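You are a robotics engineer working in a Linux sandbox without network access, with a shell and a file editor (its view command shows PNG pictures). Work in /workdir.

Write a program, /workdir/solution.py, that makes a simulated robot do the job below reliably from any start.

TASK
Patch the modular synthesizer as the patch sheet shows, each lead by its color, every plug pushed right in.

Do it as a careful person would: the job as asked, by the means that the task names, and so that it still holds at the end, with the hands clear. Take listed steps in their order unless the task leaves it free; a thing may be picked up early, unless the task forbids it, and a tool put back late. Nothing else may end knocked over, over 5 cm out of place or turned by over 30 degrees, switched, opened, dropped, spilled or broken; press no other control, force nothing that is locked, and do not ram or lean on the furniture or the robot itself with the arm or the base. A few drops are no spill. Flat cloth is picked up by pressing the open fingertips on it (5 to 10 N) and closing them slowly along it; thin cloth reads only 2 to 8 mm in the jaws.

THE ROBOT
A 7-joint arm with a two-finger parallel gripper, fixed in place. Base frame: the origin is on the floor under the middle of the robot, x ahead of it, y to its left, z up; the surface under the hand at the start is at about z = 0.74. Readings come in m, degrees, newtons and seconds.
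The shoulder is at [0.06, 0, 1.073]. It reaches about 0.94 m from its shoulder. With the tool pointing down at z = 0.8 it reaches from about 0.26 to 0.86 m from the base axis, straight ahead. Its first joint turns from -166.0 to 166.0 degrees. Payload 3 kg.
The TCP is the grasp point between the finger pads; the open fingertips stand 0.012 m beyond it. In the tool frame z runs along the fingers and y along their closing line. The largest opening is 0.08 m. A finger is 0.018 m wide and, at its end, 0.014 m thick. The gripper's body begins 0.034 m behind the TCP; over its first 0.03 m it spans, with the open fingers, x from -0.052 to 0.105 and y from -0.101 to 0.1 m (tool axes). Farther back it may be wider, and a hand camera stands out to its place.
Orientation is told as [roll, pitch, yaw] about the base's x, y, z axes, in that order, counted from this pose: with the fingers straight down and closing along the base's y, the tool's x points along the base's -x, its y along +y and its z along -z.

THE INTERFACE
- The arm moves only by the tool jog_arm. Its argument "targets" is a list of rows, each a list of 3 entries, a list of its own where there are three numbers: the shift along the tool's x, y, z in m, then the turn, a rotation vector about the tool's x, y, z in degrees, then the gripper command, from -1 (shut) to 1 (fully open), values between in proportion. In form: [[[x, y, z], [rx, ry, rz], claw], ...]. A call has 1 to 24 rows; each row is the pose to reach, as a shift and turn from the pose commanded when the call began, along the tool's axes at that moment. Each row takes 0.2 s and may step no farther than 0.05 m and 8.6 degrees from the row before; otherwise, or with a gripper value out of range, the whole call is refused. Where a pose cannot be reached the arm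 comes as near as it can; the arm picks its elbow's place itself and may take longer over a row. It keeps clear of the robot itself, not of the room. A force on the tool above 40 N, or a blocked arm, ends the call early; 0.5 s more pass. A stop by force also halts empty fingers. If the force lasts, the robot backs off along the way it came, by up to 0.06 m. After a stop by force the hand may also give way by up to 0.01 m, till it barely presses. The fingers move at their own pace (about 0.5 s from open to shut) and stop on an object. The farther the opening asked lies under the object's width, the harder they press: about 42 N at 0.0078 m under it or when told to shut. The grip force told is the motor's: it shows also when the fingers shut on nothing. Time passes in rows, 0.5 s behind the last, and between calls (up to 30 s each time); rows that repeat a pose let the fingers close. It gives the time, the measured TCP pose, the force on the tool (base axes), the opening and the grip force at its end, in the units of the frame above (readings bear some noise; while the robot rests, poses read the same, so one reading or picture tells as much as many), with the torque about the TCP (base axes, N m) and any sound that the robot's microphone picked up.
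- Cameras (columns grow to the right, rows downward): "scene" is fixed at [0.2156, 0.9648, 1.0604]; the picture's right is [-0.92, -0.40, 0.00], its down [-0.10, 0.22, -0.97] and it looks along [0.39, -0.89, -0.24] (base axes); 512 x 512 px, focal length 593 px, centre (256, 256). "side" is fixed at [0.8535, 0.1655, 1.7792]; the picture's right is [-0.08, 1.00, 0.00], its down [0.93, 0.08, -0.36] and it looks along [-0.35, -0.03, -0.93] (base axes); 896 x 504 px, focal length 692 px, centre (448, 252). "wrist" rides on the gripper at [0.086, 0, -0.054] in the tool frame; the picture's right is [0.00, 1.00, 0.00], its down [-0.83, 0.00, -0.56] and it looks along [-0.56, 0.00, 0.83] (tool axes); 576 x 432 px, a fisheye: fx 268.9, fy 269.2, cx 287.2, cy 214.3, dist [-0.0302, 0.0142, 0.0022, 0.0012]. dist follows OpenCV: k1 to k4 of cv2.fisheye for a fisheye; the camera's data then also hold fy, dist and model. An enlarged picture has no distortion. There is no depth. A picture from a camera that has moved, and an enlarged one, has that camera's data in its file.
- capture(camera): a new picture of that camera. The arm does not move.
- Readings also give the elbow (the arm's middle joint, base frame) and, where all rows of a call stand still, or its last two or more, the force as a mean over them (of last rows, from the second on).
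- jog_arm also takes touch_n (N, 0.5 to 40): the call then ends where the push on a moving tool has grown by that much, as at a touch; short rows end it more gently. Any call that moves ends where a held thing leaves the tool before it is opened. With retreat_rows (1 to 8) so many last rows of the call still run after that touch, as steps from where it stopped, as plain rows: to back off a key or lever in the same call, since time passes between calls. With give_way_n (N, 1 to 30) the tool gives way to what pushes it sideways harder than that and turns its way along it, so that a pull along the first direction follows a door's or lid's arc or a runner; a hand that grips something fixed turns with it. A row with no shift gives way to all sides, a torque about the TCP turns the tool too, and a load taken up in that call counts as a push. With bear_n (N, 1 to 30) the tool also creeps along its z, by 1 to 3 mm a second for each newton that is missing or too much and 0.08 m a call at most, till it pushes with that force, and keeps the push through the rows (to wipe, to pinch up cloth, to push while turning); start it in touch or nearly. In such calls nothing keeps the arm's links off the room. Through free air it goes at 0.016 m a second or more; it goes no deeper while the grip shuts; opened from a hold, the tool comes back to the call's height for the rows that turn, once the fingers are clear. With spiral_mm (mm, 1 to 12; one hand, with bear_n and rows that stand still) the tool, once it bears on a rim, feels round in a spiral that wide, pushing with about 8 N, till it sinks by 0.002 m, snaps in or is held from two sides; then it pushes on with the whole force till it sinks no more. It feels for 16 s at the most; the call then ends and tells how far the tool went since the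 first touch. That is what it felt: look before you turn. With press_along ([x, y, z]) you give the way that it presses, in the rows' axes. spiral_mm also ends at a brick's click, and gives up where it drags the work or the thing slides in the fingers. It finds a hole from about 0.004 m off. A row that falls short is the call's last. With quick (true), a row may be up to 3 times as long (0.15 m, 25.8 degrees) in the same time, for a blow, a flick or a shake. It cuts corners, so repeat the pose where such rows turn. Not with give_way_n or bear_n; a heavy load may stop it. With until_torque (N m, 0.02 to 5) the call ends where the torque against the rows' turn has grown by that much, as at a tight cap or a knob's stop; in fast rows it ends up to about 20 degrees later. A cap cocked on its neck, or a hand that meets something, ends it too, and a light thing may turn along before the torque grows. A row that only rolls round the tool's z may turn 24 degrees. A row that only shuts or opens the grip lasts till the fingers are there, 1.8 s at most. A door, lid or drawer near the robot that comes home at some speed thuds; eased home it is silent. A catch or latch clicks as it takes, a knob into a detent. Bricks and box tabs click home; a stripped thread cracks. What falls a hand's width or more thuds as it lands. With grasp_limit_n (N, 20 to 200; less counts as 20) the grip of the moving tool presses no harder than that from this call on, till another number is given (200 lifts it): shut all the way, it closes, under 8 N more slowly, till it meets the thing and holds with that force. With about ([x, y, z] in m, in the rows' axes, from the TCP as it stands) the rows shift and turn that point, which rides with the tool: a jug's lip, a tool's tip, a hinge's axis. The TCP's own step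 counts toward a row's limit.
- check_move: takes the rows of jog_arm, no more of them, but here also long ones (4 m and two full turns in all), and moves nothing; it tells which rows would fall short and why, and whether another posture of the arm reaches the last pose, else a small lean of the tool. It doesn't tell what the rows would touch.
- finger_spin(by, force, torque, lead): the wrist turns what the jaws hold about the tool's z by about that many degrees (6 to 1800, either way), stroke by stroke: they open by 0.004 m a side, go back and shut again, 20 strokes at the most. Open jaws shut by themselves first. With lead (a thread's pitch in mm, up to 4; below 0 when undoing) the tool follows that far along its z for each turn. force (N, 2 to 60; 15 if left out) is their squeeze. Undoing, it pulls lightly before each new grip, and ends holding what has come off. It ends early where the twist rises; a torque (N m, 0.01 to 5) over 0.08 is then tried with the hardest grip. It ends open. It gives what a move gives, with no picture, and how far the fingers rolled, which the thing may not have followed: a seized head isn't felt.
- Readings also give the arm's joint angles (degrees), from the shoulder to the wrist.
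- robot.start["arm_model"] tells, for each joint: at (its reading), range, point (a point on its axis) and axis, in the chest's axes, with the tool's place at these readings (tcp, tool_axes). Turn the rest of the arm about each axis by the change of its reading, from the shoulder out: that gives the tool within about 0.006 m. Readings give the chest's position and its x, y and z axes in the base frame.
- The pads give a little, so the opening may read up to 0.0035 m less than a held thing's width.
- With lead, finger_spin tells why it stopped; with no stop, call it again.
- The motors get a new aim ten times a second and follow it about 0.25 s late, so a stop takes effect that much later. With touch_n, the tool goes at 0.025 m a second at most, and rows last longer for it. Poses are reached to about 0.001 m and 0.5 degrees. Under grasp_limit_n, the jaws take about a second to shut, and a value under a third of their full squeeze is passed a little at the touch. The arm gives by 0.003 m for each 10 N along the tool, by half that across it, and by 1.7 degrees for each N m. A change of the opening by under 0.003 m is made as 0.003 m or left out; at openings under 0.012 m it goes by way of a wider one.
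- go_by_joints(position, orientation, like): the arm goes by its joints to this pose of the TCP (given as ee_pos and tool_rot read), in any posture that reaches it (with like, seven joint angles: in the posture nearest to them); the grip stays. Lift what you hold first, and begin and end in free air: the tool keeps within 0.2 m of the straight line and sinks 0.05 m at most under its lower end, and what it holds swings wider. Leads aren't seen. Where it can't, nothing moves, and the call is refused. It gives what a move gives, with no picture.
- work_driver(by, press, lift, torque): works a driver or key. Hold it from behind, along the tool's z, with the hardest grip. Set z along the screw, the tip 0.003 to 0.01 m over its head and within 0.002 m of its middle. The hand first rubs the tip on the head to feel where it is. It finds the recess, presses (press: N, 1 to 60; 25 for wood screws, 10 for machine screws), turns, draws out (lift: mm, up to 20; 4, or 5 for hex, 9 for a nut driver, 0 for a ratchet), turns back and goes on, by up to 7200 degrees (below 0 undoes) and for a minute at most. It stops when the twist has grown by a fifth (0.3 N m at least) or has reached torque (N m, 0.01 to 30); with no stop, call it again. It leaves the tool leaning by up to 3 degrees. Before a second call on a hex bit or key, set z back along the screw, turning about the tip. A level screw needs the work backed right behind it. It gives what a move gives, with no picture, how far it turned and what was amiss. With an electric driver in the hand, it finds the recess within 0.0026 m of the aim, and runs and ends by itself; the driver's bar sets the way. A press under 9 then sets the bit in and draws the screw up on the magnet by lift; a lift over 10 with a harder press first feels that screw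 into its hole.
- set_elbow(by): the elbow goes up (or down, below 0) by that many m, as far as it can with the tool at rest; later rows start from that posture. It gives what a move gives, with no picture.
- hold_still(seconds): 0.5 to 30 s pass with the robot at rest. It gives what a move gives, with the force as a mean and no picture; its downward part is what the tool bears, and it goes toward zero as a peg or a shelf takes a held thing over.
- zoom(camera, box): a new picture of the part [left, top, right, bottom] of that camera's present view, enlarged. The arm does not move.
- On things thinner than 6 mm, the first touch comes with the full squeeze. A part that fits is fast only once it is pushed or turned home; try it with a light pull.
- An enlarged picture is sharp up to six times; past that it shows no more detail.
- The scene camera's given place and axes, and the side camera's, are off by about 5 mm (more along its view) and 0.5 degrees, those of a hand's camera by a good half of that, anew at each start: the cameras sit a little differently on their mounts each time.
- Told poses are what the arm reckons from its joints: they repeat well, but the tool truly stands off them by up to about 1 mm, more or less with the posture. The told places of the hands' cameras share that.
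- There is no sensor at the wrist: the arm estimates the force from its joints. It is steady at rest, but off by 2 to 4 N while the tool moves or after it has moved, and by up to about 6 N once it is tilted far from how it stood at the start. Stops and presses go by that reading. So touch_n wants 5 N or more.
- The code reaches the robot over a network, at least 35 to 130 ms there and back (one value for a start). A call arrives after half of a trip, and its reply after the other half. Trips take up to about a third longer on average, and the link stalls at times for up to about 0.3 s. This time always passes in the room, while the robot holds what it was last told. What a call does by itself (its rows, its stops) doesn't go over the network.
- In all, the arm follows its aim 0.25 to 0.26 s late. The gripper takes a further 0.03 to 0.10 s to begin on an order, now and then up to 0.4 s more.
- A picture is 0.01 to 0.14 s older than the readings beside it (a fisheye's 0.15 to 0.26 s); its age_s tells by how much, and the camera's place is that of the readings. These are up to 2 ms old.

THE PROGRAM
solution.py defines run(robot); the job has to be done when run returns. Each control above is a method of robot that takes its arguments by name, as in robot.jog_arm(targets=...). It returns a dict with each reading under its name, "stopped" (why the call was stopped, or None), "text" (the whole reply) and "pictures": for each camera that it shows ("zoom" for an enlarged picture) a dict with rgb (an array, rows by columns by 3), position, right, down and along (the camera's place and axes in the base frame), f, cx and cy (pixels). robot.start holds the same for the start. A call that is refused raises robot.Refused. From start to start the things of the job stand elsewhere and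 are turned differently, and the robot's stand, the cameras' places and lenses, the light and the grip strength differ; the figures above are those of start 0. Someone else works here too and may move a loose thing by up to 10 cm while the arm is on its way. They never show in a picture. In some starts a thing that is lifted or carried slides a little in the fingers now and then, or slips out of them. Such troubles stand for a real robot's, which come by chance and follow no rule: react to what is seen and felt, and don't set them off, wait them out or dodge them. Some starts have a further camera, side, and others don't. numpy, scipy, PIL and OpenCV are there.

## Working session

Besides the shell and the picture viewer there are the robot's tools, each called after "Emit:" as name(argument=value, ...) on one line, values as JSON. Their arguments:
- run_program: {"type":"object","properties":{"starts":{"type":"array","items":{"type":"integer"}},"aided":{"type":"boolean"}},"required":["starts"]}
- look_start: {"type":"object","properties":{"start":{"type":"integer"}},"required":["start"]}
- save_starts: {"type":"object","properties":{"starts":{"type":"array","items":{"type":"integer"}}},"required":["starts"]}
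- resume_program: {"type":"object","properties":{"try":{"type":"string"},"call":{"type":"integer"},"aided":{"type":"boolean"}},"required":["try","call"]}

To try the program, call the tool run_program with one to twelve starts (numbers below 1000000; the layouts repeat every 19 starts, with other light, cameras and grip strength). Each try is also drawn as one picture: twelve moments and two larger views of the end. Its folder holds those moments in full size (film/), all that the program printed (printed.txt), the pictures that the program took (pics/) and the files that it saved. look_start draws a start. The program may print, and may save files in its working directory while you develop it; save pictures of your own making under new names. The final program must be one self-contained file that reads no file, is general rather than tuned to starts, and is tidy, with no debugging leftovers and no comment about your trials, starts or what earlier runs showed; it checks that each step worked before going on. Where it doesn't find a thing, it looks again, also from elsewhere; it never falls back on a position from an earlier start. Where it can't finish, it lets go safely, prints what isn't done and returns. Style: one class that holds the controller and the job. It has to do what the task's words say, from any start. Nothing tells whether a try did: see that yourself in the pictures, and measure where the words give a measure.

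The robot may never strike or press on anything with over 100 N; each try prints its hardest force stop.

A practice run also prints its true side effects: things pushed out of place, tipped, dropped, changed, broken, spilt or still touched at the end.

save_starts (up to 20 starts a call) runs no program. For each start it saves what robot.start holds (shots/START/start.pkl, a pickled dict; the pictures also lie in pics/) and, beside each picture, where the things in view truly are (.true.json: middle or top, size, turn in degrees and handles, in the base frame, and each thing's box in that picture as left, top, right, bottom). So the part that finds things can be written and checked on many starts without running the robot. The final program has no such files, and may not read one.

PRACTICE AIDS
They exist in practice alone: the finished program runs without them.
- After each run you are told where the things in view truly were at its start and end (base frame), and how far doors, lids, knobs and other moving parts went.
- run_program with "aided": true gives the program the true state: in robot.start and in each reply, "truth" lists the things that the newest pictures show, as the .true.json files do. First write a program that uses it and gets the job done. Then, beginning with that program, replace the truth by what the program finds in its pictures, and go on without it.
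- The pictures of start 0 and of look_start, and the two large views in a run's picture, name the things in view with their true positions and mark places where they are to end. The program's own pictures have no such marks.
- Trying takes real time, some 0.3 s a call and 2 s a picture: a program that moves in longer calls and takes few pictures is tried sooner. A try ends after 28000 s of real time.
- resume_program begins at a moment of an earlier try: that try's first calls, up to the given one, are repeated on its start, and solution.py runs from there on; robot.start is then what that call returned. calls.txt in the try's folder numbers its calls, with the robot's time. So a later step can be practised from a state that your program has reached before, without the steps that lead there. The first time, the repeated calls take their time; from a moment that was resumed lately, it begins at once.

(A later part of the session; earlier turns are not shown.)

```bash
cd /workdir; cat src/p0_head.py src/p1_arm.py
```

```text
"""Patches a modular synthesizer as its patch sheet shows.

Lengths are in metres and angles in radians. The panel frame has its origin in the middle of the
front panel, u toward the back of the case, v to its left and h up. A plug's pose is the middle
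of its barrel's front face and the unit axis from there to the tail.
"""
import collections
import contextlib
import itertools

import cv2
import numpy as np
from scipy import ndimage
from scipy.optimize import least_squares, minimize
from scipy.spatial.transform import Rotation


class Patcher:
    """The controller and the job."""

    UP = np.array([0.0, 0.0, 1.0])
    TOOL_DOWN = np.diag([-1.0, 1.0, -1.0])
    TABLE_Z = 0.74

    CASE_HALF = np.array([0.074, 0.205])
    CASE_HEIGHT = 0.047
    FRONT_FOOT = (-0.05, 0.17)
    CHEEK = 0.1975
    MODULE_WIDTH = 0.076
    JACKS = {
        "SEQUENCER PITCH": (0.0, 0.171), "SEQUENCER CLOCK": (-0.04, 0.171),
        "SEQUENCER GATE": (-0.04, 0.133), "OSCILLATOR PITCH": (0.0, 0.095),
        "OSCILLATOR RAMP": (0.0, 0.057), "OSCILLATOR PULSE": (-0.04, 0.057),
        "ENVELOPE GATE": (-0.04, 0.019), "ENVELOPE OUT": (-0.04, -0.019),
        "FILTER IN": (0.0, -0.057), "FILTER CUTOFF": (-0.04, -0.057),
        "FILTER OUT": (0.0, -0.095), "AMPLIFIER IN": (0.0, -0.133),
        "AMPLIFIER LEVEL": (-0.04, -0.133), "AMPLIFIER OUT": (-0.04, -0.171),
    }

    HUES = {"red": 2, "yellow": 46, "green": 129, "blue": 224, "purple": 269}

    DIAGRAM_SCALE = 1.05
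    DIAGRAM_HEIGHT = 0.13
    SHEET_LEAN = np.radians(30)
    SHEET_BOX = ((-0.2, -0.215, -0.1), (0.105, 0.215, 0.0))

    # A plug's outline as (distance behind the barrel's front face, radius).
    PROFILE = np.array([(s, 6.0) for s in (1.5, 3, 4.5, 6, 10, 14, 18, 21, 23)]
                       + [(25, 5.55), (26, 5.1), (27, 4.65), (29.5, 3.43), (31.5, 3.21), (33.5, 2.99),
                          (35.5, 2.77)]) / 1000
    BARREL = 0.006
    PIN = 0.014
    TAIL = 0.037
    LEAD = 0.41     # a lead's length without its pins
    HOLD = 0.017    # how far behind the front face the pads take the barrel
    OVER = 0.065    # how high over a grasp the hand takes its last look
    HANG = 0.345    # how high a plug has to be held for the rest of its lead to hang free
    LEANING = 0.47  # the tilt of a plug that stands on its pin, held up by the arch of its cable
    GAP = 0.023     # the opening with which the fingers pass a plug

    # Points on the hull of the hand and wrist, without the fingers, in the tool frame.
    HAND = np.array(
        [(x, y, z) for x, z in ((-0.02, -0.034), (0.0, -0.034), (0.02, -0.034), (-0.024, -0.06), (0.024, -0.06),
                                (-0.03, -0.09), (0.03, -0.09)) for y in np.linspace(-0.1, 0.1, 26)]
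        + [(x, y, z) for x, z in ((-0.052, -0.043), (-0.052, -0.066), (-0.052, -0.09), (0.05, -0.065),
                                  (0.074, -0.062), (0.098, -0.046), (0.111, -0.066))
           for y in (-0.017, 0.0, 0.017)]
        + [(r * np.cos(a), r * np.sin(a), z) for r, z in ((0.044, -0.107), (0.055, -0.15), (0.06, -0.21))
           for a in np.arange(8) * np.pi / 4])
    MAST = np.array([-0.16, 0.17])

    class Trouble(Exception):
        """A step that did not work."""

    class Snag(Trouble):
        """A lead that is held fast."""

    def __init__(self, robot):
        self.robot = robot
        self.state = robot.start
        self.opening = robot.start["opening"]
        self.lens = dict(robot.start["pictures"]["wrist"], screws=np.zeros((7, 6)))
        self.errors = np.zeros(13)  # of the wrist camera's place and axes, in its own axes, and of the joint angles
        self.calibrated = False
        self.white = np.ones(3)     # the colour of grey things in the wrist camera
        self.case = None            # x, y, z and heading of the panel frame
        self.sheet = None           # origin and axes of the diagram on the sheet
        self.edge = None            # outward normal and offset of the table's front edge
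        self.seated = {}            # jack name -> colour of the plug in it
        self.firm = set()           # the jacks whose plugs have snapped in or borne the hardest push
        self.sure = set()           # the jacks whose plugs have also been seen to be right in
        self.case_home = None       # the panel frame before a lead was got out from under the case
        self.case_left = np.zeros(4)    # how far from that place the case was left
        self.last_seen = {}         # colour -> where its loose plugs lay
        self.overview = None        # the last wide picture of loose plugs
        self.pulls = collections.Counter()      # colour -> tries to get its lead from under the case
        self.shifts = collections.Counter()     # colour -> how often its second plug was laid anew
        self.snags = collections.Counter()      # colour -> how often its lead did not come along
        self.barred = collections.deque(maxlen=4)   # postures that the arm could not get to
        self.snaps = 0              # how many snaps have been heard
        self.trail = []             # the poses and postures through which the held plug has come

        model = robot.start["arm_model"]
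        chest = np.array(robot.start["chest axes"]).T
        origin = np.array(robot.start["chest position"])
        self.joint_zero = np.radians(model["at"])
        self.joint_range = np.radians(model["range"])
        self.joint_points = np.array(model["point"]) @ chest.T + origin
        self.joint_axes = self.unit(np.array(model["axis"]) @ chest.T)
        self.tool_zero = (chest @ model["tcp"] + origin, chest @ np.array(model["tool_axes"]).T)
        self.random = np.random.default_rng(0)
        self.seeds = self.random.uniform(*self.joint_range.T, (200, 7))
        self.seeds[:, 1:3] = self.seeds[:, 1:3] * 0.5 + (0.5, 0)

    # ------------------------------------------------------------------ geometry

    @staticmethod
    def unit(vectors):
        return vectors / np.maximum(np.linalg.norm(vectors, axis=-1, keepdims=True), 1e-12)

    @staticmethod
    def level(heading):
        """The level unit vector with that heading."""
        return np.array([np.cos(heading), np.sin(heading), 0.0])

    @classmethod
    def attitude(cls, heading, pitch=0.0, roll=0.0):
        """Tool axes; a positive pitch leans the wrist toward the heading, away from the camera."""
        return Rotation.from_euler("xyz", [roll, pitch, heading]).as_matrix() @ cls.TOOL_DOWN

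    @staticmethod
    def between(first, last, step, turn):
        """Evenly spaced poses after the first one, up to the last."""
        shift = last[0] - first[0]
        spin = Rotation.from_matrix(first[1].T @ last[1]).as_rotvec()
        count = int(np.ceil(max(np.linalg.norm(shift) / step, np.linalg.norm(spin) / turn, 1e-6)))
        return [(first[0] + shift * k / count, first[1] @ Rotation.from_rotvec(spin * k / count).as_matrix())
                for k in range(1, count + 1)]

    def panel_axes(self, case=None):
        heading = (self.case if case is None else case)[3]
        return np.array([self.level(heading), self.level(heading + np.pi / 2), self.UP])

    def from_panel(self, u, v, h=0.0, case=None):
        case = self.case if case is None else case
        return case[:3] + np.stack(np.broadcast_arrays(u, v, h), -1) @ self.panel_axes(case)

    def to_panel(self, points):
        return (points - self.case[:3]) @ self.panel_axes().T

    @staticmethod
    def box_distance(points, low, high):
        outside = np.maximum(np.subtract(low, points), np.subtract(points, high))
        return np.linalg.norm(np.maximum(outside, 0), axis=-1) + np.minimum(outside.max(-1), 0)

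    def case_distance(self, points):
        """Level distance of points from the case."""
        return self.box_distance(self.to_panel(points)[..., :2], -self.CASE_HALF, self.CASE_HALF)

    def clearance(self, points, loops=False):
        """Distance of points from the case, its knobs, the seated plugs and the sheet.

        With loops, the room that the patched leads take up counts too.
        """
        if self.case is None:
            return points[..., 2] - (self.TABLE_Z + 0.2)
        local = self.to_panel(points)
        boxes = [((*-self.CASE_HALF, -1), (*self.CASE_HALF, 0.003)), ((0.025, -0.19, -1), (0.045, 0.19, 0.014))]
        for u, v in map(self.JACKS.get, self.seated):
            boxes.append(((u, v - 0.01, -1), (0.15, v + 0.01, 0.08)) if loops else
                         ((u - 0.005, v - 0.005, -1), (u + 0.005, v + 0.005, 0.04)))
        gaps = [self.box_distance(local, *box) for box in boxes]
        if self.sheet is None:
            gaps.append(self.box_distance(local, (0.15, -0.4, -1), (1, 0.4, 0.25)))
        else:
            gaps.append(self.box_distance((points - self.sheet[0]) @ self.sheet[1].T, *self.SHEET_BOX))
        return np.min(gaps, axis=0)

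    def hand_clearance(self, position, axes, loops=False):
        """Least distance of the hand from the things; the fingertips alone may be at a top."""
        fingers = [(x, side * (self.GAP / 2 + width), z) for x in (-0.009, 0.009) for side in (-1, 1)
                   for width, z in ((0.0, 0.012), (0.014, 0.012), (0.019, -0.015))]
        points = np.asarray(position)[..., None, :] + np.r_[self.HAND, fingers] @ np.swapaxes(axes, -1, -2)
        points[..., len(self.HAND):, 2] += 0.005
        over_table = points[..., 2].min(-1) - self.TABLE_Z
        return np.minimum(self.clearance(points, loops).min(-1), over_table)

    # ------------------------------------------------------------------ arm postures

    def forward(self, joints):
        """Tool position and axes, and each joint's point and axis, for rows of joint angles."""
        turn = np.tile(np.eye(3), (len(joints), 1, 1))
        shift = np.zeros((len(joints), 3))
        points, axes = [], []
        for point, axis, angle in zip(self.joint_points, self.joint_axes, (joints - self.joint_zero).T):
            points.append(turn @ point + shift)
            axes.append(turn @ axis)
            skew = np.cross(np.eye(3), axis)
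            angle = angle[:, None, None]
            turn = turn @ (np.eye(3) + np.sin(angle) * skew + (1 - np.cos(angle)) * (skew @ skew))
            shift = points[-1] - turn @ point
        return turn @ self.tool_zero[0] + shift, turn @ self.tool_zero[1], np.stack(points, 1), np.stack(axes, 1)

    def tool_pose(self, joints):
        position, axes, _, _ = self.forward(joints[None])
        return position[0], axes[0]

    def screws(self, joints):
        """For each joint, the turn and the shift that it gives the tool per radian."""
        _, _, points, axes = self.forward(joints[None])
        return np.c_[axes[0], np.cross(points[0], axes[0])]

    @staticmethod
    def corrected(position, axes, screw):
        """A pose after a small turn and shift."""
        turn = Rotation.from_rotvec(screw[:3]).as_matrix()
        return turn @ position + screw[3:], turn @ axes

    def joint_room(self, joints):
        return np.minimum(joints - self.joint_range[:, 0], self.joint_range[:, 1] - joints)

    def inverse(self, joints, pose, rounds):
        """Postures near the given ones that reach a pose, and how far each is from its limits."""
        for _ in range(rounds):
            position, axes, points, lines = self.forward(joints)
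            spin = Rotation.from_matrix(pose[1] @ axes.transpose(0, 2, 1)).as_rotvec()
            error = np.c_[pose[0] - position, 0.3 * spin]
            if np.abs(error).max() < 1e-4:
                break
            jacobian = np.concatenate([np.cross(lines, position[:, None] - points), 0.3 * lines], 2)
            weighted = jacobian * np.clip(self.joint_room(joints) / 0.6, 0.05, 1)[..., None]
            gram = jacobian.transpose(0, 2, 1) @ weighted + 5e-5 * np.eye(6)
            step = (weighted @ np.linalg.solve(gram, error[..., None]))[..., 0]
            step /= np.maximum(1, np.abs(step).max(1, keepdims=True) / 0.5)
            joints = np.clip(joints + step, *self.joint_range.T)
        reached = np.linalg.norm(error, axis=1) < 0.002
        return joints, np.where(reached, np.minimum(self.joint_room(joints).min(1), self.arm_room(joints)), -1)

    def arm_room(self, joints):
        """How well the arm keeps off its own mast and column and off the table; 0 is too near."""
        position, _, points, _ = self.forward(joints)
        shoulder, elbow, wrist, flange = (points[:, k] for k in (0, 3, 4, 6))
        links = np.stack([(shoulder + elbow) / 2, elbow, 0.7 * elbow + 0.3 * wrist, 0.3 * elbow + 0.7 * wrist], 1)
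        hand = np.stack([wrist, flange, position], 1)
        mast = np.linalg.norm(np.concatenate([links, hand], 1)[..., :2] - self.MAST, axis=2).min(1)
        column = np.linalg.norm(hand[..., :2] - shoulder[:, None, :2], axis=2).min(1)
        return 6 * np.min([mast - 0.12, column - 0.15, elbow[:, 2] - 0.97, wrist[:, 2] - self.TABLE_Z - 0.11], 0)

    def plan(self, poses, from_here=False):
        """Joint angles for a run of poses, and their least room; None where the arm cannot do it."""
        joints = self.joints[None] if from_here else np.r_[[self.joints], self.seeds]
        course, room, last = [], np.inf, self.pose if from_here else None
        for pose in poses:
            for part in self.between(last, pose, 0.06, 0.3) if last else [pose]:
                joints, free = self.inverse(joints, part, 8 if last else 30)
                room = np.minimum(room, free)
                keep = room > 0.03
                for barred in self.barred:
                    keep &= np.abs(joints - barred).max(1) > 0.3
                if not keep.any():
                    return None, 0.0
                joints, room, course = joints[keep], room[keep], [rows[keep] for rows in course]
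            course.append(joints)
            last = pose
        twist = np.maximum(np.abs(course)[..., 2].max(0) - 1.2, 0)
        change = np.linalg.norm(course[0] - self.joints, axis=1)
        best = np.argmax(np.minimum(room, 0.35) - 0.04 * change - 0.4 * twist)
        return [rows[best] for rows in course], room[best]

    # ------------------------------------------------------------------ moving

    @property
    def joints(self):
        return np.radians(self.state["joint angles"])

    @property
    def pose(self):
        turn = Rotation.from_euler("xyz", self.state["tool_rot"], degrees=True).as_matrix()
        return self.corrected(self.state["ee_pos"], turn @ self.TOOL_DOWN, self.errors[6:] @ self.screws(self.joints))

    def follow(self, poses, **options):
        """Moves through poses that lie near one another; tells whether the move ran to its end."""
        position, axes = self.pose
        claw = float(np.clip(self.opening / 0.04 - 1, -1, 1))
        rows = [[((p - position) @ axes).tolist(), Rotation.from_matrix(axes.T @ r).as_rotvec(True).tolist(), claw]
                for p, r in poses]
        self.state = self.robot.jog_arm(targets=rows, **options)
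        self.snaps += "snap" in self.state["text"]
        return not self.state["stopped"]

    def jog(self, position=None, axes=None, step=0.03, rest=0, **options):
        """Moves in a straight line; tells whether the move ran to its end."""
        here = self.pose
        goal = (here[0] if position is None else position, here[1] if axes is None else axes)
        poses = self.between(here, goal, step, 0.13) + [goal] * rest
        if not self.follow(poses[:24], **options):
            return False
        return len(poses) <= 24 or self.jog(*goal, step=step, rest=min(rest, 2), **options)

    def set_opening(self, opening):
        self.opening = opening
        self.jog(rest=2)

    def swing(self, pose, joints):
        """One move by joints."""
        position, axes = self.corrected(*pose, -self.errors[6:] @ self.screws(joints))
        angles = Rotation.from_matrix(axes @ self.TOOL_DOWN).as_euler("xyz", degrees=True)
        self.state = self.robot.go_by_joints(position=position.tolist(), orientation=angles.tolist(),
                                             like=np.degrees(joints).tolist())
        if self.state["stopped"] or np.linalg.norm(self.pose[0] - pose[0]) > 0.01:
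            raise self.Trouble(f"a move fell short: {self.state['stopped']}")

    def way_is_clear(self, postures):
        """Whether moves by joints through these postures keep off the things and the robot."""
        way = np.concatenate([np.linspace(a, b, 2 + int(15 * np.abs(b - a).max()))
                              for a, b in zip(postures, postures[1:])])
        position, axes, points, _ = self.forward(way)
        from_ends = np.linalg.norm(position[:, None, :2] - position[[0, -1], :2], axis=2)

        def keeps(room, enough, growth):
            """Less than enough room will do only near an end of the way that has as little."""
            at_ends = np.minimum(0.7 * room[[0, -1]], room[[0, -1]] - 0.01)
            return np.all(room > np.minimum((at_ends + growth * from_ends).min(1), enough))

        return bool(keeps(self.arm_room(way) + 0.1, 0, 0) and keeps(position[:, 2] - self.TABLE_Z, 0.1, 0.3)
                    and points[:, 4:, 2].max() < 1.42 and self.clearance(points[:, 4:]).min() > 0.06
                    and keeps(self.hand_clearance(position, axes, loops=True), 0.05, 0.3))

    def raised(self, joints, height):
        """The posture that has the tool above its place, at that height over the table if it can."""
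        position, axes = self.tool_pose(joints)
        if position[2] > self.TABLE_Z + height - 0.01:
            return joints
        return self.inverse(joints[None], (np.r_[position[:2], self.TABLE_Z + height], axes), 15)[0][0]

    def ways_to(self, joints, plain):
        """Runs of postures from the present one to another: plain ones if wanted, then random detours."""
        bearing = np.arctan2(*(self.pose[0] + self.tool_pose(joints)[0])[1::-1])
        home = np.array([bearing, -0.1, 0, 2.3, 0, 0.95, (self.joints[6] + joints[6]) / 2])
        limits = (self.joint_range + (0.15, -0.15)).T
        detours = [[np.clip(home + self.random.normal(0, spread, 7), *limits)] for spread in np.linspace(0, 0.7, 30)]
        for via, parts, height in itertools.product([[]] * plain + detours, (1, 3), (0.0, 0.18, 0.26, 0.34)):
            corners = [self.joints, *via, joints]
            stops = [stop for pair in zip(corners, corners[1:]) for stop in np.linspace(*pair, parts + 1)[:-1]]
            yield [self.joints, *(self.raised(stop, height) for stop in stops + [joints]), joints]

    def travel(self, pose, joints):
        """Takes the empty hand to a pose and posture, over the things that are in the way."""
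        for plain in (True, False, False):
            stops = next(filter(self.way_is_clear, self.ways_to(joints, plain)), None)
            if stops:
                with contextlib.suppress(self.robot.Refused):
                    for first, last in zip(stops, stops[1:]):
                        parts = int(np.ceil(np.abs(last - first).max() / 1.3 - 0.01))
                        for part in np.linspace(first, last, parts + 1)[1:]:
                            self.swing(pose if np.allclose(part, joints) else self.tool_pose(part), part)
                    return
            if not self.unfold() and not stops:
                break
        self.barred.append(joints)
        raise self.Trouble("there was no clear way for the arm")

    def unfold(self):
        """Takes the hand up and away from the robot if the arm is cramped; tells whether it did."""
        position, axes = self.pose
        goal = position + 0.06 * (self.UP + self.unit(position * (1, 1, 0)))
        cramped = self.joint_room(self.joints)[3] < 0.25 or self.arm_room(self.joints[None])[0] < 0.03
        return bool(cramped and self.hand_clearance(goal, axes) > 0.01 and self.jog(goal))

    def glide(self, pose, joints):
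        """One short move by joints or, where that is refused, in a straight line."""
        try:
            self.swing(pose, joints)
        except self.robot.Refused:
            if not self.jog(*pose) or np.linalg.norm(self.pose[0] - pose[0]) > 0.01:
                raise self.Trouble("the arm could not follow the way") from None

    def carry(self, poses, course, most=None):
        """Takes the held plug through planned poses; if the pull may grow by so much at most, it goes slowly."""
        unloaded = np.array(self.state["wrist_force"])
        for pose, joints in zip(poses, course):
            self.trail.append((self.pose, self.joints))
            if most:
                self.jog(*pose, touch_n=most + 5)
                pull = np.linalg.norm(self.state["wrist_force"] - unloaded)
                if "force" in (self.state["stopped"] or "") or pull > most:
                    raise self.Snag("the lead did not come along")
            if np.linalg.norm(self.pose[0] - pose[0]) > 0.005 or np.abs(self.joints - joints).max() > 0.1:
                self.glide(pose, joints)
            if self.state["opening"] < 0.001:
                raise self.Trouble("the lead slipped out of the fingers")
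            if np.linalg.norm(self.state["wrist_force"]) > 18:
                raise self.Snag("the lead caught on something")
```

```bash
cd /workdir; cat src/p7_job.py src/p9_tail.py
```

```text
    # ------------------------------------------------------------------ the job

    def pull_out(self, colour, plugs, pinch, outward, hidden):
        """Pulls a lead some way out from under the case, as straight as the arm allows."""
        side = np.sign(self.to_panel(pinch)[1])
        plugs = sorted(plugs, key=lambda plug: np.linalg.norm(self.tail(plug) - pinch)
                       + 0.5 * side * self.to_panel(self.tail(plug))[1])
        for share, turn, rise, plug in itertools.product((1, 0.6), (0, 0.35, -0.35, 0.7, -0.7), (0.25, 0.5), plugs):
            length = np.linalg.norm(self.tail(plug) - pinch) + share * min(max(hidden, 0.03) + 0.02, 0.11)
            way = Rotation.from_rotvec(-side * turn * self.UP).apply(outward) * np.cos(rise) + self.UP * np.sin(rise)
            pull = pinch + length * way - self.tail(plug)
            goals = [self.grasp_pose(plug, lean) for lean in (0.0, 0.7)]
            if any(self.plan([(position + pull, axes)])[1] > 0.22 for position, axes in goals):
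                other = plugs[0] if plug is plugs[-1] else plugs[-1]
                spots = self.parking_spots(colour, self.middle(plug) + pull * (1, 1, 0), self.middle(other))
                if self.shift(colour, plug, self.ready(spots[:2]), pull):
                    return
        raise self.Trouble("no way was found to pull it from under the case")

    def free_lead(self, colour, plugs, entries, hidden):
        """One step toward freeing a lead that runs under the case.

        Where a foot or a cheek holds the lead, the case is pushed off it. Otherwise the lead is pulled,
        and a corner that comes along with it is lifted back.
        """
        pinch = entries.mean(0)
        inward = self.unit((pinch - np.mean([self.middle(plug) for plug in plugs], axis=0)) * (1, 1, 0))
        u, v, _ = self.to_panel(pinch)
        side = np.sign(v)
        foot = self.from_panel(self.FRONT_FOOT[0], self.FRONT_FOOT[1] * side) - pinch
        in_loop = not self.pulls[colour] and abs(np.cross(inward, foot)[2]) < 0.025 and foot @ inward < hidden / 2
        depth = self.CASE_HALF[1] - min(side * self.to_panel(np.r_[entries, entries + inward * hidden / 2])[:, 1])
        self.case_home = self.case - self.case_left if self.case_home is None else self.case_home
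        pushed_off = side * self.to_panel(self.case_home[:3])[1] > 0.02
        self.pulls[colour] += 1
        if in_loop or (self.snags.pop(colour, 0) or pushed_off) and depth < 0.07:
            self.move_case(side, np.clip(depth + 0.006, 0.025, 0.08))
        elif self.way_home() and self.way_home()[2] > 0 and not pushed_off:
            self.move_case(*self.way_home())
        else:
            outward = -inward if u < -0.06 else self.unit(np.array([-0.4, side, 0])) @ self.panel_axes()
            self.pull_out(colour, plugs, pinch, outward, hidden)

    def restore_case(self, colour, plugs):
        """Drags a freed lead off the case's own place or, once it is off, puts the case back there."""
        points, masks = self.trace_lead(colour)
        back_home = self.case_home[:3] - self.case[:3]
        aside = back_home @ self.panel_axes()[1]
        if abs(aside) > 0.02 and (self.case_distance(points[masks[colour]] - back_home) < 0.005).any():
            side = np.sign(aside)
            outer = max(side * self.to_panel(self.middle(plug))[1] for plug in plugs)
            spots = self.parking_spots(colour, self.from_panel(-0.19, side * (outer - 0.33), -self.CASE_HEIGHT))
            plug = min(plugs, key=lambda plug: np.linalg.norm(self.middle(plug) - spots[0]))
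            if np.linalg.norm(self.middle(plug) - spots[0]) > 0.08 and self.shift(colour, plug, self.ready(spots)):
                return
        self.put_case_back()

    def begin_lead(self, colour, jacks, troubles):
        """One step toward a lead's first plug: frees the lead, lays a plug ready or pushes it in."""
        plugs, crowding = self.find_plugs(colour, 2)
        caught = self.pulls[colour] < 8 + 4 * self.snags[colour] and self.caught_at(colour)
        if caught:
            return self.free_lead(colour, plugs, *caught)
        if self.way_home():
            return self.restore_case(colour, plugs)
        choices = sorted(zip(plugs, plugs[::-1], crowding), reverse=troubles % 2 == 1, key=lambda choice: (
            abs(choice[2]) - min(self.case_distance(self.middle(choice[0])), 0.12)))
        jacks = sorted(jacks, key=lambda name: self.JACKS[name][1])
        for plug, other, crowded in choices:
            left = np.cross(plug[1], self.middle(other) - self.middle(plug))[2] >= 0
            jack = jacks[0 if left else 1]
            way = abs(crowded) < 0.04 and self.plan_insertion(plug, jack, side=1 if left else -1)
            if way:
                return self.insert(colour, plug, jack, way)
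        moves = []
        for plug, other, crowded in choices:
            middle, away = self.middle(plug), -0.09 * np.sign(round(crowded, 1)) * np.cross(self.UP, plug[1])
            spots = self.parking_spots(colour, middle + away, self.middle(other), middle)
            moves.append(((spots[0] - middle - away / 2) @ away < 0, plug, self.ready(spots)))
        for _, plug, spots in sorted(moves, key=lambda move: move[0]):
            if self.shift(colour, plug, (spot for spot in spots if self.plan_insertion(spot, jacks[0]))):
                return None
        return self.stir(colour)

    def finish_lead(self, colour, jacks):
        """One step toward a lead's second plug: lays it ready or pushes it in."""
        jack, first = sorted(jacks, key=lambda name: name in self.seated)
        (plug,), (crowded,) = self.find_plugs(colour, 1)
        way = abs(crowded) < 0.04 and self.plan_insertion(plug, jack, first)
        if way:
            return self.insert(colour, plug, jack, way)
        self.shifts[colour] += 1
        near = self.from_panel(-0.145, self.JACKS[first][1], -self.CASE_HEIGHT)
        leaning = self.ready(self.parking_spots(colour, near, gap=0.06)[:3], self.LEANING)
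        flat = self.ready(self.parking_spots(colour, near, self.middle(plug), gap=0.11))
        spots = flat + leaning if self.shifts[colour] % 3 == 0 else leaning + flat
        spots.sort(key=lambda spot: not self.plan_insertion(spot, jack, first))
        if not (self.shift(colour, plug, spots[:4], high=True) or self.shift(colour, plug, flat)):
            self.stir(colour)
        return None

    def stir(self, colour):
        """Takes a lead by its cable and lifts it back over the table's edge, away from the case, or aside."""
        place = self.last_seen.setdefault(colour, self.from_panel(-0.14, 0, -self.CASE_HEIGHT))
        self.look_at(place, 0.32, self.case[3], 0.4)
        self.overview = self.capture()
        jack = next((jack for jack, held in self.seated.items() if held == colour), None)
        piece = (jack or not self.caught_at(colour)) and self.cable_piece(colour)
        at_edge = piece and self.from_edge(self.middle(piece)) < 0.03
        back, moves = self.panel_axes()[0], []
        if at_edge:
            spots = self.parking_spots(colour, self.middle(piece) + 0.1 * back, gap=0.06)[:2]
            moves = [(piece, [self.lying(spot, self.case[3] + turn) for spot in spots for turn in (1.4, -1.4)])]
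        elif jack:
            hole = self.from_panel(*self.JACKS[jack])
            for piece in self.cable_in_air(colour, jack):
                slack = 0.3 - 1.3 * np.linalg.norm(self.middle(piece) - place)
                goal = hole - np.clip(min(slack, self.from_edge(hole) - 0.06), 0.11, 0.17) * back
                axis = self.unit(self.unit(piece[1] * (1, 1, 0)) + back)
                moves.append((piece, [(goal - self.HOLD * axis, axis)]))
        elif piece:
            middle = self.middle(piece)
            spots = self.parking_spots(colour, middle + 0.1 * self.unit(middle - place), middle, place)
            moves = [(piece, self.ready(spots))]
        if not any(self.shift(colour, piece, spots, high=at_edge, by_cable=True) for piece, spots in moves):
            raise self.Trouble("no way was found to take its cable")

    def recover(self):
        """Takes a held plug back to where it was picked up, and lifts the hand clear."""
        if self.trail and self.state["opening"] > 0.001:
            try:
                for pose, joints in self.trail[:0:-1]:
                    self.glide(pose, joints)
                self.lay_down(self.trail[0][0])
            except self.Trouble:
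                self.jog(self.trail[0][0][0] + 0.01 * self.UP, step=0.01, touch_n=10)
        self.trail = []
        self.set_opening(max(self.opening, self.GAP))
        self.jog(np.r_[self.pose[0][:2], max(self.pose[0][2], self.TABLE_Z + 0.14)])

    def attempt(self, colour, step, *arguments):
        """Runs a step and clears up after it if it goes wrong; tells whether it worked."""
        try:
            step(*arguments)
            return True
        except (self.Trouble, self.robot.Refused) as trouble:
            print(f"{colour} lead: {trouble}" if colour else trouble)
            self.snags[colour] += isinstance(trouble, self.Snag)
            self.recover()
            return False

    def advance(self, colour, jacks, troubles):
        """The next step for a lead."""
        self.check_case()
        if any(jack in self.seated for jack in jacks):
            self.finish_lead(colour, jacks)
        else:
            self.begin_lead(colour, jacks, troubles)

    def patch_lead(self, colour, jacks):
        """Works on a lead until both its plugs are in, or too much has gone wrong."""
        troubles = 0
        for _ in range(16):
            if troubles == 4 or all(jack in self.seated for jack in jacks):
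                return
            if not self.attempt(colour, self.advance, colour, jacks, troubles):
                troubles += 1
                if troubles % 2 == 0:
                    self.attempt(colour, self.stir, colour)

    def patch_row(self, patch):
        """Patches some leads and looks all plugs over, again and again while something is amiss."""
        for _ in range(3):
            for colour, jacks in patch.items():
                self.patch_lead(colour, jacks)
                if self.case_home is not None:
                    self.attempt(colour, self.put_case_back)
            self.sure.clear()
            self.attempt(None, self.check_case)
            for jack, colour in list(self.seated.items()):
                self.attempt(colour, self.make_sure, jack)
            if all(jack in self.seated for jacks in patch.values() for jack in jacks):
                return

    def survey(self):
        """Finds the synthesizer, reads the sheet and notes where the leads lie."""
        self.find_case()
        self.calibrate()
        patch = self.read_sheet()
        for v in (0.33, -0.33):
            place = self.from_panel(-0.07, v, -self.CASE_HEIGHT)
            self.look_at(place, 0.36, self.case[3], 0.3)
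            picture = self.capture()
            for colour in patch:
                spots = [spot for spot in self.plug_spots(picture, colour, place) if self.to_panel(spot)[0] < 0.08]
                if len(spots) >= 2:
                    self.last_seen[colour] = np.median(spots, axis=0)
        return patch

    def run(self):
        """The job: the back row of jacks first, since plugs in the front row would be in the hand's way."""
        for _ in range(3):
            try:
                patch = self.survey()
                break
            except (self.Trouble, self.robot.Refused) as trouble:
                print(trouble)
        else:
            print("Not done: no lead is patched.")
            return
        order = sorted(patch, key=lambda colour: abs(self.to_panel(self.last_seen.get(colour, self.case[:3]))[1]))
        rows = {colour: min(self.JACKS[jack][0] for jack in patch[colour]) for colour in order}
        for row in sorted(set(rows.values()), reverse=True):
            self.patch_row({colour: patch[colour] for colour in order if rows[colour] == row})
        self.attempt(None, self.check_case)
        missing = [f"{colour} plug in {jack}" for colour in patch for jack in patch[colour] if jack not in self.sure]
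        print("Not done: " + ", ".join(missing) if missing else "All leads are patched.")


def run(robot):
    Patcher(robot).run()
```

```bash
cd /workdir; cat src/p4_plug.py src/p2_cam.py
```

```text
    # ------------------------------------------------------------------ seeing plugs

    def outline(self, front, axis, eye):
        """Points on the outline of a plug's coloured body as it is seen from the eye."""
        sight = eye - front
        toward = self.unit(sight - (sight @ axis) * axis)
        side = np.cross(axis, toward)
        along, radius = self.PROFILE.T[..., None]
        lean = radius / (sight @ toward)
        middle = front + along * axis + radius * lean * toward
        angle = np.radians([20, 35, 50, 62, 118, 130, 145, 160])[:, None]
        rim = front + 0.005 * (np.cos(angle) * side + np.sin(angle) * toward * np.sign(sight @ axis))
        return np.r_[middle + radius * side, middle - radius * side, rim]

    def outside(self, picture, colour, points):
        """How far points are seen outside the patches of a colour, and the size of a pixel there."""
        if colour not in picture:
            mask = self.colour_mask(picture["rgb"], colour)
            depth = ndimage.distance_transform_edt(~mask) - ndimage.distance_transform_edt(mask)
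            picture[colour] = cv2.GaussianBlur((depth - 0.5 * np.sign(depth)).astype(np.float32), (0, 0), 1)
        size = (points - picture["position"]) @ picture["along"] / picture["f"]
        pixels = np.moveaxis(self.project(picture, points), -1, 0)[::-1]
        return ndimage.map_coordinates(picture[colour], pixels, order=1, mode="nearest") * size, size

    def fit_plug(self, pictures, colour, guess, spread, side=None):
        """Fits a plug's pose to its outlines; also tells the share of the outline that agrees.

        spread is how far the guess may be off: along the axis, sideways, in the third direction,
        and in angle toward these two.
        """
        front, axis = guess
        side = self.unit(np.cross(self.UP, axis) if side is None else side - (side @ axis) * axis)
        frame = np.array([axis, side, np.cross(axis, side)])
        eyes = [self.camera_frame(picture)[0] for picture in pictures]

        def pose(change):
            change = change[:5] * spread
            turned = self.unit(axis + change[3:] @ frame[1:])
            return front + change[:3] @ frame + self.HOLD * (axis - turned), turned

        def misses(change):
            gaps = [self.outside(picture, colour, self.outline(*pose(change), eye))
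                    for picture, eye in zip(pictures, eyes)]
            return np.concatenate([gap - 0.5 * change[5] * size for gap, size in gaps])

        def costs(change, scale):
            gaps = misses(change)
            return np.r_[np.sign(gaps) * np.sqrt(np.log1p((gaps / scale) ** 2)) / 0.7, change]

        grain = 0.00005 + 0.7 * max(self.outside(picture, colour, front[None])[1][0] for picture in pictures)
        change = np.zeros(6)
        for scale in (0.002, 0.0007, 1.5 * grain):
            change = least_squares(costs, change, args=(scale,), method="lm", diff_step=1e-4, max_nfev=200).x
        return pose(change), float(np.mean(np.abs(misses(change)) < min(0.0002 + 2 * grain, 0.0008)))

    def top_view(self, picture, middle, half, cell=0.001):
        """A grid of points at the height of lying plugs, their colours, and which of them are in view."""
        x, y = np.mgrid[-half:half:cell, -half:half:cell]
        points = np.stack([middle[0] + x, middle[1] + y, np.full_like(x, self.TABLE_Z + self.BARREL)], -1)
        return points, self.rectify(picture, points), self.in_view(picture, points, 2)

    def at_height(self, picture, points, z):
        """Where the lines of sight to points pass that height."""
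        eye = self.camera_frame(picture)[0]
        return eye + (points - eye) * (eye[2] - z) / (eye[2] - points[..., 2:])

    @staticmethod
    def long_axis(points):
        """The middle of a cloud of points and the direction in which it is longest."""
        return points.mean(0), np.linalg.svd(points - points.mean(0), full_matrices=False)[2][0]

    def seated_plugs(self, colour):
        """Points along the seated plugs of a colour."""
        return [self.from_panel(*self.JACKS[jack], h) for jack, held in self.seated.items() if held == colour
                for h in (0.005, 0.015, 0.025)]

    def plug_spots(self, picture, colour, middle):
        """The middles of the thick patches of a colour that may be loose plugs."""
        points, rgb, seen = self.top_view(picture, middle, 0.3)
        depth = ndimage.distance_transform_edt(self.colour_mask(rgb, colour, 2) & seen)
        labels, _ = ndimage.label(depth > 3.7)
        spots = []
        for label, window in enumerate(ndimage.find_objects(labels), 1):
            inside = labels[window] == label
            core = points[window][inside]
            if not (15 < len(core) < 1500 and 4.5 < depth[window][inside].max() < 14):
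                continue
            centre = core.mean(0)
            u, v, _ = self.to_panel(centre)
            if self.from_edge(centre) > -0.03 and u < 0.22 and abs(v) < 0.65 and not any(
                    np.linalg.norm(self.at_height(picture, centre, plug[2]) - plug) < 0.009
                    for plug in self.seated_plugs(colour)):
                spots.append(centre)
        return spots

    def zoom_plug(self, centre):
        return self.zoom(centre + 0.04 * np.r_[np.eye(3), -np.eye(3)])

    def fit_either_way(self, pictures, colour, centre, axis):
        fits = [self.fit_plug(pictures, colour, (centre - 0.013 * way, way), (0.005, 0.005, 0.005, 0.4, 0.4))
                for way in (axis, -axis)]
        return max(fits, key=lambda fit: fit[1])

    def halves(self, core):
        """A cloud of points and, if it is too wide for one plug, its halves both ways."""
        offsets = core - core.mean(0)
        offsets = offsets @ np.linalg.svd(offsets, full_matrices=False)[2].T
        if offsets[:, 1].std() < 0.003:
            return [core]
        return [core] + [core[side * offsets[:, k] > 0] for k in (0, 1) for side in (1, -1)]

    def measure_plugs(self, picture, colour, centre):
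        """The plugs that a thick patch shows, however they lie, found by looking from two more sides."""
        aim = self.at_height(picture, centre, self.TABLE_Z + 0.025)
        pictures = [picture]
        for turn in (0.7, -0.7):
            self.look_at(aim, 0.24, self.case[3] + turn, 0.05)
            pictures.append(self.zoom(aim + 0.05 * np.r_[np.eye(3), -np.eye(3)]))
        x, y, z = np.mgrid[-0.021:0.021:0.0015, -0.021:0.021:0.0015, 0.002:0.1:0.0015]
        points = self.at_height(picture, centre, self.TABLE_Z + z[..., None]) + np.stack([x, y, 0 * z], -1)
        gaps = np.sort([self.outside(view, colour, points)[0] for view in pictures], axis=0)
        loose = np.min([np.linalg.norm(points - p, axis=-1) for p in self.seated_plugs(colour)] or [1], 0) > 0.012
        fits = []
        for gap in gaps[-1], gaps[-2]:      # one of the views may be hidden
            labels, count = ndimage.label((gap < -0.0037) & loose)
            for label in range(1, count + 1):
                core = points[labels == label]
                views = [view for view in pictures if self.outside(view, colour, core)[0].mean() < -0.002]
                if len(core) > 20 and len(views) > 1 and np.hypot(x, y)[labels == label].min() < 0.009:
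                    fits += [self.fit_either_way(views, colour, *self.long_axis(part)) for part in self.halves(core)]
            fits.sort(key=lambda fit: -fit[1])
            if fits and fits[0][1] > 0.7:
                return [plug for plug, share in fits if share >= min(fits[0][1], 0.85)]
        return []

    def crowded(self, picture, plug):
        """How much of the room for a finger beside a plug other leads take up; below zero if on its right."""
        front, axis = plug
        along, across = np.mgrid[-11:12, -27:28] * 0.001
        side = self.unit(np.cross(self.UP, axis))
        rgb = self.rectify(picture, front + (self.HOLD + along)[..., None] * axis + across[..., None] * side)
        taken = np.any([self.colour_mask(rgb, colour, 2) for colour in self.HUES], axis=0)
        return max(taken[across > 0.0095].mean(), -taken[across < -0.0095].mean(), key=abs)

    def find_plugs(self, colour, count):
        """One or more loose plugs of a colour, and how crowded each is."""
        views = [(self.from_panel(u, v, -self.CASE_HEIGHT), pitch) for u, v, pitch in (
            (-0.12, 0, 0.2), (-0.05, -0.33, 0.3), (-0.05, 0.33, 0.3), (-0.08, -0.12, -0.1), (-0.08, 0.12, -0.1),
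            (0.05, -0.45, 0.3), (0.05, 0.45, 0.3), (0.07, 0, 0.55))]
        if colour in self.last_seen:
            views.insert(0, (self.last_seen[colour] + 0.02 * self.panel_axes()[0], 0.25))
        for place, pitch in views:
            plugs, crowding = [], []
            try:
                self.look_at(place, 0.32, self.case[3], pitch)
                wide = self.capture()
                spots = sorted(self.plug_spots(wide, colour, place), key=lambda spot: np.linalg.norm(spot - place))
                if spots and colour not in self.last_seen:
                    self.last_seen[colour] = spots[0]
                for spot, picture in [(spot, self.zoom_plug(spot)) for spot in spots[:count + 1]]:
                    for plug in self.measure_plugs(picture, colour, spot) if len(plugs) < count else []:
                        if all(np.linalg.norm(self.middle(plug) - self.middle(p)) > 0.01 for p in plugs):
                            plugs.append(plug)
                            crowding.append(self.crowded(picture, plug))
            except self.Trouble:
                pass
            if plugs:
                self.last_seen[colour] = np.mean([self.middle(plug) for plug in plugs], axis=0)
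                self.overview = wide
                return plugs[:count], crowding[:count]
        raise self.Trouble("no loose plug was found")

    def trace_lead(self, colour):
        """A grid of points round a lead in the overview, and which of them each colour covers."""
        points, rgb, seen = self.top_view(self.overview, self.last_seen[colour], 0.25)
        seen &= self.case_distance(points) > 0
        seen &= self.case_distance(self.at_height(self.overview, points, self.case[2])) > 0
        masks = {}
        for each in self.HUES:
            labels, _ = ndimage.label(self.colour_mask(rgb, each, 2, 0.13) & seen, np.ones((3, 3)))
            masks[each] = (labels > 0) & (np.bincount(labels.ravel())[labels] > 60)
        return points, masks

    def caught_at(self, colour):
        """The points at which a lead goes under the case, and how much of it is there; None if it lies clear."""
        points, masks = self.trace_lead(colour)
        on_table = masks[colour] & (self.from_edge(points) > 0.008)
        outlines, _ = cv2.findContours(on_table.astype(np.uint8), cv2.RETR_LIST, cv2.CHAIN_APPROX_NONE)
        hidden = self.LEAD - sum(cv2.arcLength(cv2.approxPolyDP(line, 2, True), True) for line in outlines) / 2000
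        points = points[on_table]
        tops = self.at_height(self.overview, points, self.case[2])
        touching = np.minimum(self.case_distance(points), self.case_distance(tops)) < 0.004
        if touching.any() and (hidden > 0.028 or self.snags[colour]):
            return points[touching], hidden
        return None

    def cable_piece(self, colour):
        """A bit of a lead's cable with room beside it, posed like a plug; or None.

        It lies near the table's edge if the lead hangs over that, and else near a plug.
        """
        points, masks = self.trace_lead(colour)
        inside = self.from_edge(points)
        if (masks[colour] & (inside < -0.002)).sum() > 10:
            off = 3 * inside
        else:
            from_plug = ndimage.distance_transform_edt(ndimage.distance_transform_edt(masks[colour]) < 4) / 1000
            off = np.where(from_plug > 0.03, 0.7 * np.abs(from_plug - 0.06), 1)
        taken = ndimage.uniform_filter(np.any(list(masks.values()), axis=0).astype(float), 45)
        usable = masks[colour] & (off < 1) & (self.case_distance(points) > 0.03) & (inside > 0.012)
        if not usable.any():
            return None
        best = points[usable][np.argmin((taken + off)[usable])]
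        middle, axis = self.long_axis(points[masks[colour] & (np.linalg.norm(points - best, axis=-1) < 0.01)])
        axis = axis if axis @ self.panel_axes()[0] > 0 else -axis
        return self.lying(middle, np.arctan2(axis[1], axis[0]))

    def cable_in_air(self, colour, jack):
        """Bits of the cable between a loose plug and a seated one, posed like plugs, from the loose end on."""
        place, seated = self.last_seen[colour], self.from_panel(*self.JACKS[jack], self.TAIL)
        x, y, z = np.mgrid[-0.21:0.21:0.002, -0.21:0.21:0.002, 0.002:0.13:0.002].reshape(3, -1)
        points = np.c_[place[0] + x, place[1] + y, self.TABLE_Z + z]
        for turn, pitch in ((0.7, 0.3), (0.0, -0.1), (-0.7, 0.3)):
            self.look_at((place + seated) / 2, 0.27, self.case[3] + turn, pitch)
            picture = self.capture()
            points = points[self.in_view(picture, points)]
            points = points[self.outside(picture, colour, points)[0] < 0]
        reach = np.linalg.norm(points - place, axis=1)
        usable = (self.clearance(points) > 0.008) & (reach > 0.04) & (np.linalg.norm(points - seated, axis=1) > 0.08)
        pieces = []
        for point in points[usable][np.argsort(reach[usable])]:
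            near = points[np.linalg.norm(points - point, axis=1) < 0.012]
            if len(near) > 12 and all(np.linalg.norm(self.middle(piece) - point) > 0.015 for piece in pieces):
                middle, axis = self.long_axis(near)
                axis = axis if axis @ (middle - place) > 0 else -axis
                pieces.append((middle - self.HOLD * axis, axis))
        return sorted(pieces, key=lambda piece: abs(piece[1][2]) > 0.7)

    def stands_in(self, colour, jack):
        """How far a plug of that colour stands proud of a jack, None if none is seen in it; and the picture."""
        spot = self.from_panel(*self.JACKS[jack])
        picture = self.zoom(spot + np.outer((-0.02, 0.05), self.UP))
        side = np.cross(self.UP, spot - picture["position"])
        (front, _), share = self.fit_plug([picture], colour, (spot, self.UP), (0.004, 0.001, 0.0003, 0.01, 0.005), side)
        proud = front[2] - spot[2]
        return proud if share > 0.5 and proud > -0.003 else None, picture

    # ------------------------------------------------------------------ pictures

    def camera_frame(self, picture, errors=None):
        """The wrist camera's place and axes for a picture, corrected for the errors of its mount and the joints."""
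        errors = self.errors if errors is None else errors
        axes = np.array([picture["right"], picture["down"], picture["along"]]).T
        place, axes = picture["position"] + axes @ errors[:3], axes @ Rotation.from_rotvec(errors[3:6]).as_matrix()
        return self.corrected(place, axes, errors[6:] @ picture["screws"])

    def project(self, picture, points, errors=None):
        place, axes = self.camera_frame(picture, errors)
        x, y, z = np.moveaxis((points - place) @ axes, -1, 0)
        if picture.get("model") == "fisheye":
            radius = np.maximum(np.hypot(x, y), 1e-9)
            angle = np.minimum(np.arctan2(radius, z), 1.6)
            scale = angle * np.polyval([*picture["dist"][::-1], 1], angle ** 2) / radius
        else:
            scale = 1 / np.maximum(z, 1e-3)
        return np.stack([picture["cx"] + picture["f"] * x * scale,
                         picture["cy"] + picture.get("fy", picture["f"]) * y * scale], -1)

    def in_view(self, picture, points, border=0):
        """Which points lie inside a picture and short of the gripper's body."""
        place, axes = self.camera_frame(picture)
        ray = self.unit((points - place) @ axes)
        pixels = self.project(picture, points)
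        size = np.array(picture["rgb"].shape[1::-1])
        return (((pixels >= border) & (pixels < size - 1 - border)).all(-1)
                & (ray[..., 2] > 0.5) & (ray[..., 1] < 0.55 * ray[..., 2]))

    def rectify(self, picture, points):
        """The colours that a picture shows at a grid of points."""
        pixels = self.project(picture, points).astype(np.float32)
        return cv2.remap(picture["rgb"], pixels[..., 0], pixels[..., 1], cv2.INTER_LINEAR,
                         borderMode=cv2.BORDER_REPLICATE)

    @staticmethod
    def brightness(rgb):
        return cv2.cvtColor(rgb, cv2.COLOR_RGB2GRAY).astype(np.float32)

    def tint(self, rgb, colour, least=0.22, slack=0.22):
        """How strongly each pixel has a lead's colour, and which pixels clearly have it; glare shifts a hue."""
        balanced = cv2.GaussianBlur((rgb / self.white).astype(np.float32), (0, 0), 0.8)
        red, green, blue = np.moveaxis(balanced, -1, 0)
        chroma = (red - (green + blue) / 2 + 0.866j * (green - blue)) * np.exp(-1j * np.radians(self.HUES[colour]))
        slack = np.where(rgb.max(-1) > 245, 0.37, slack)
        clear = (np.abs(np.angle(chroma)) < slack) & (chroma.real > least * balanced.max(-1) + 4)
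        return chroma.real.astype(np.float32), clear

    def colour_mask(self, rgb, colour, blur=4, least=0.22):
        """The pixels of that colour, cut off where it has faded to half, without the glow round them."""
        strength, clear = self.tint(rgb, colour, least)
        clear &= strength > 0.22 * ndimage.maximum_filter(strength * clear, 30 * blur + 1)
        nearby = ndimage.maximum_filter(strength * clear, 2 * blur + 1)
        mask = ndimage.binary_dilation(clear) & (strength > 0.5 * nearby)
        return mask | ndimage.binary_erosion(clear, iterations=blur)

    def settle(self):
        self.state = self.robot.hold_still(seconds=0.6)

    def capture(self):
        return dict(self.robot.capture(camera="wrist")["pictures"]["wrist"], screws=self.screws(self.joints))

    def zoom(self, points):
        """An enlarged wrist picture of those points."""
        position, axes = self.pose
        told = self.robot.start
        start = Rotation.from_euler("xyz", told["tool_rot"], degrees=True).as_matrix() @ self.TOOL_DOWN
        pixels = self.project(self.lens, (points - position) @ axes @ start.T + told["ee_pos"])
        size = np.array(self.lens["rgb"].shape[1::-1])
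        half = np.clip(np.ptp(pixels, axis=0).max() / 2, 48, 200)
        middle = np.clip((pixels.min(0) + pixels.max(0)) / 2, half, size - half)
        box = np.r_[middle - half, middle + half].round().astype(int)
        picture = self.robot.zoom(camera="wrist", box=box.tolist())["pictures"]["zoom"]
        return dict(picture, screws=self.screws(self.joints))

    def look_at(self, target, distance, heading, pitch):
        """Aims the wrist camera at a point, as nearly from that side as the arm can."""
        for turn, lean, farther in ((0, 0, 0), (0, -0.25, 0), (0, 0.25, 0), (0.4, 0, 0), (-0.4, 0, 0),
                                    (0, -0.25, 0.08), (0, 0.25, 0.08), (0, -0.5, 0.08), (0, 0.5, 0.08)):
            axes = self.attitude(heading + turn, pitch + lean)
            camera = np.array([0.086, 0, -0.054]) + (distance + farther) * np.array([-0.56, 0, 0.83])
            pose = (target - axes @ camera, axes)
            course, room = self.plan([pose]) if self.hand_clearance(*pose, loops=True) > 0.04 else (None, 0)
            if room > 0.08:
                with contextlib.suppress(self.Trouble):
                    self.travel(pose, course[0])
                    return self.settle()
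        raise self.Trouble("no place to look from")
```

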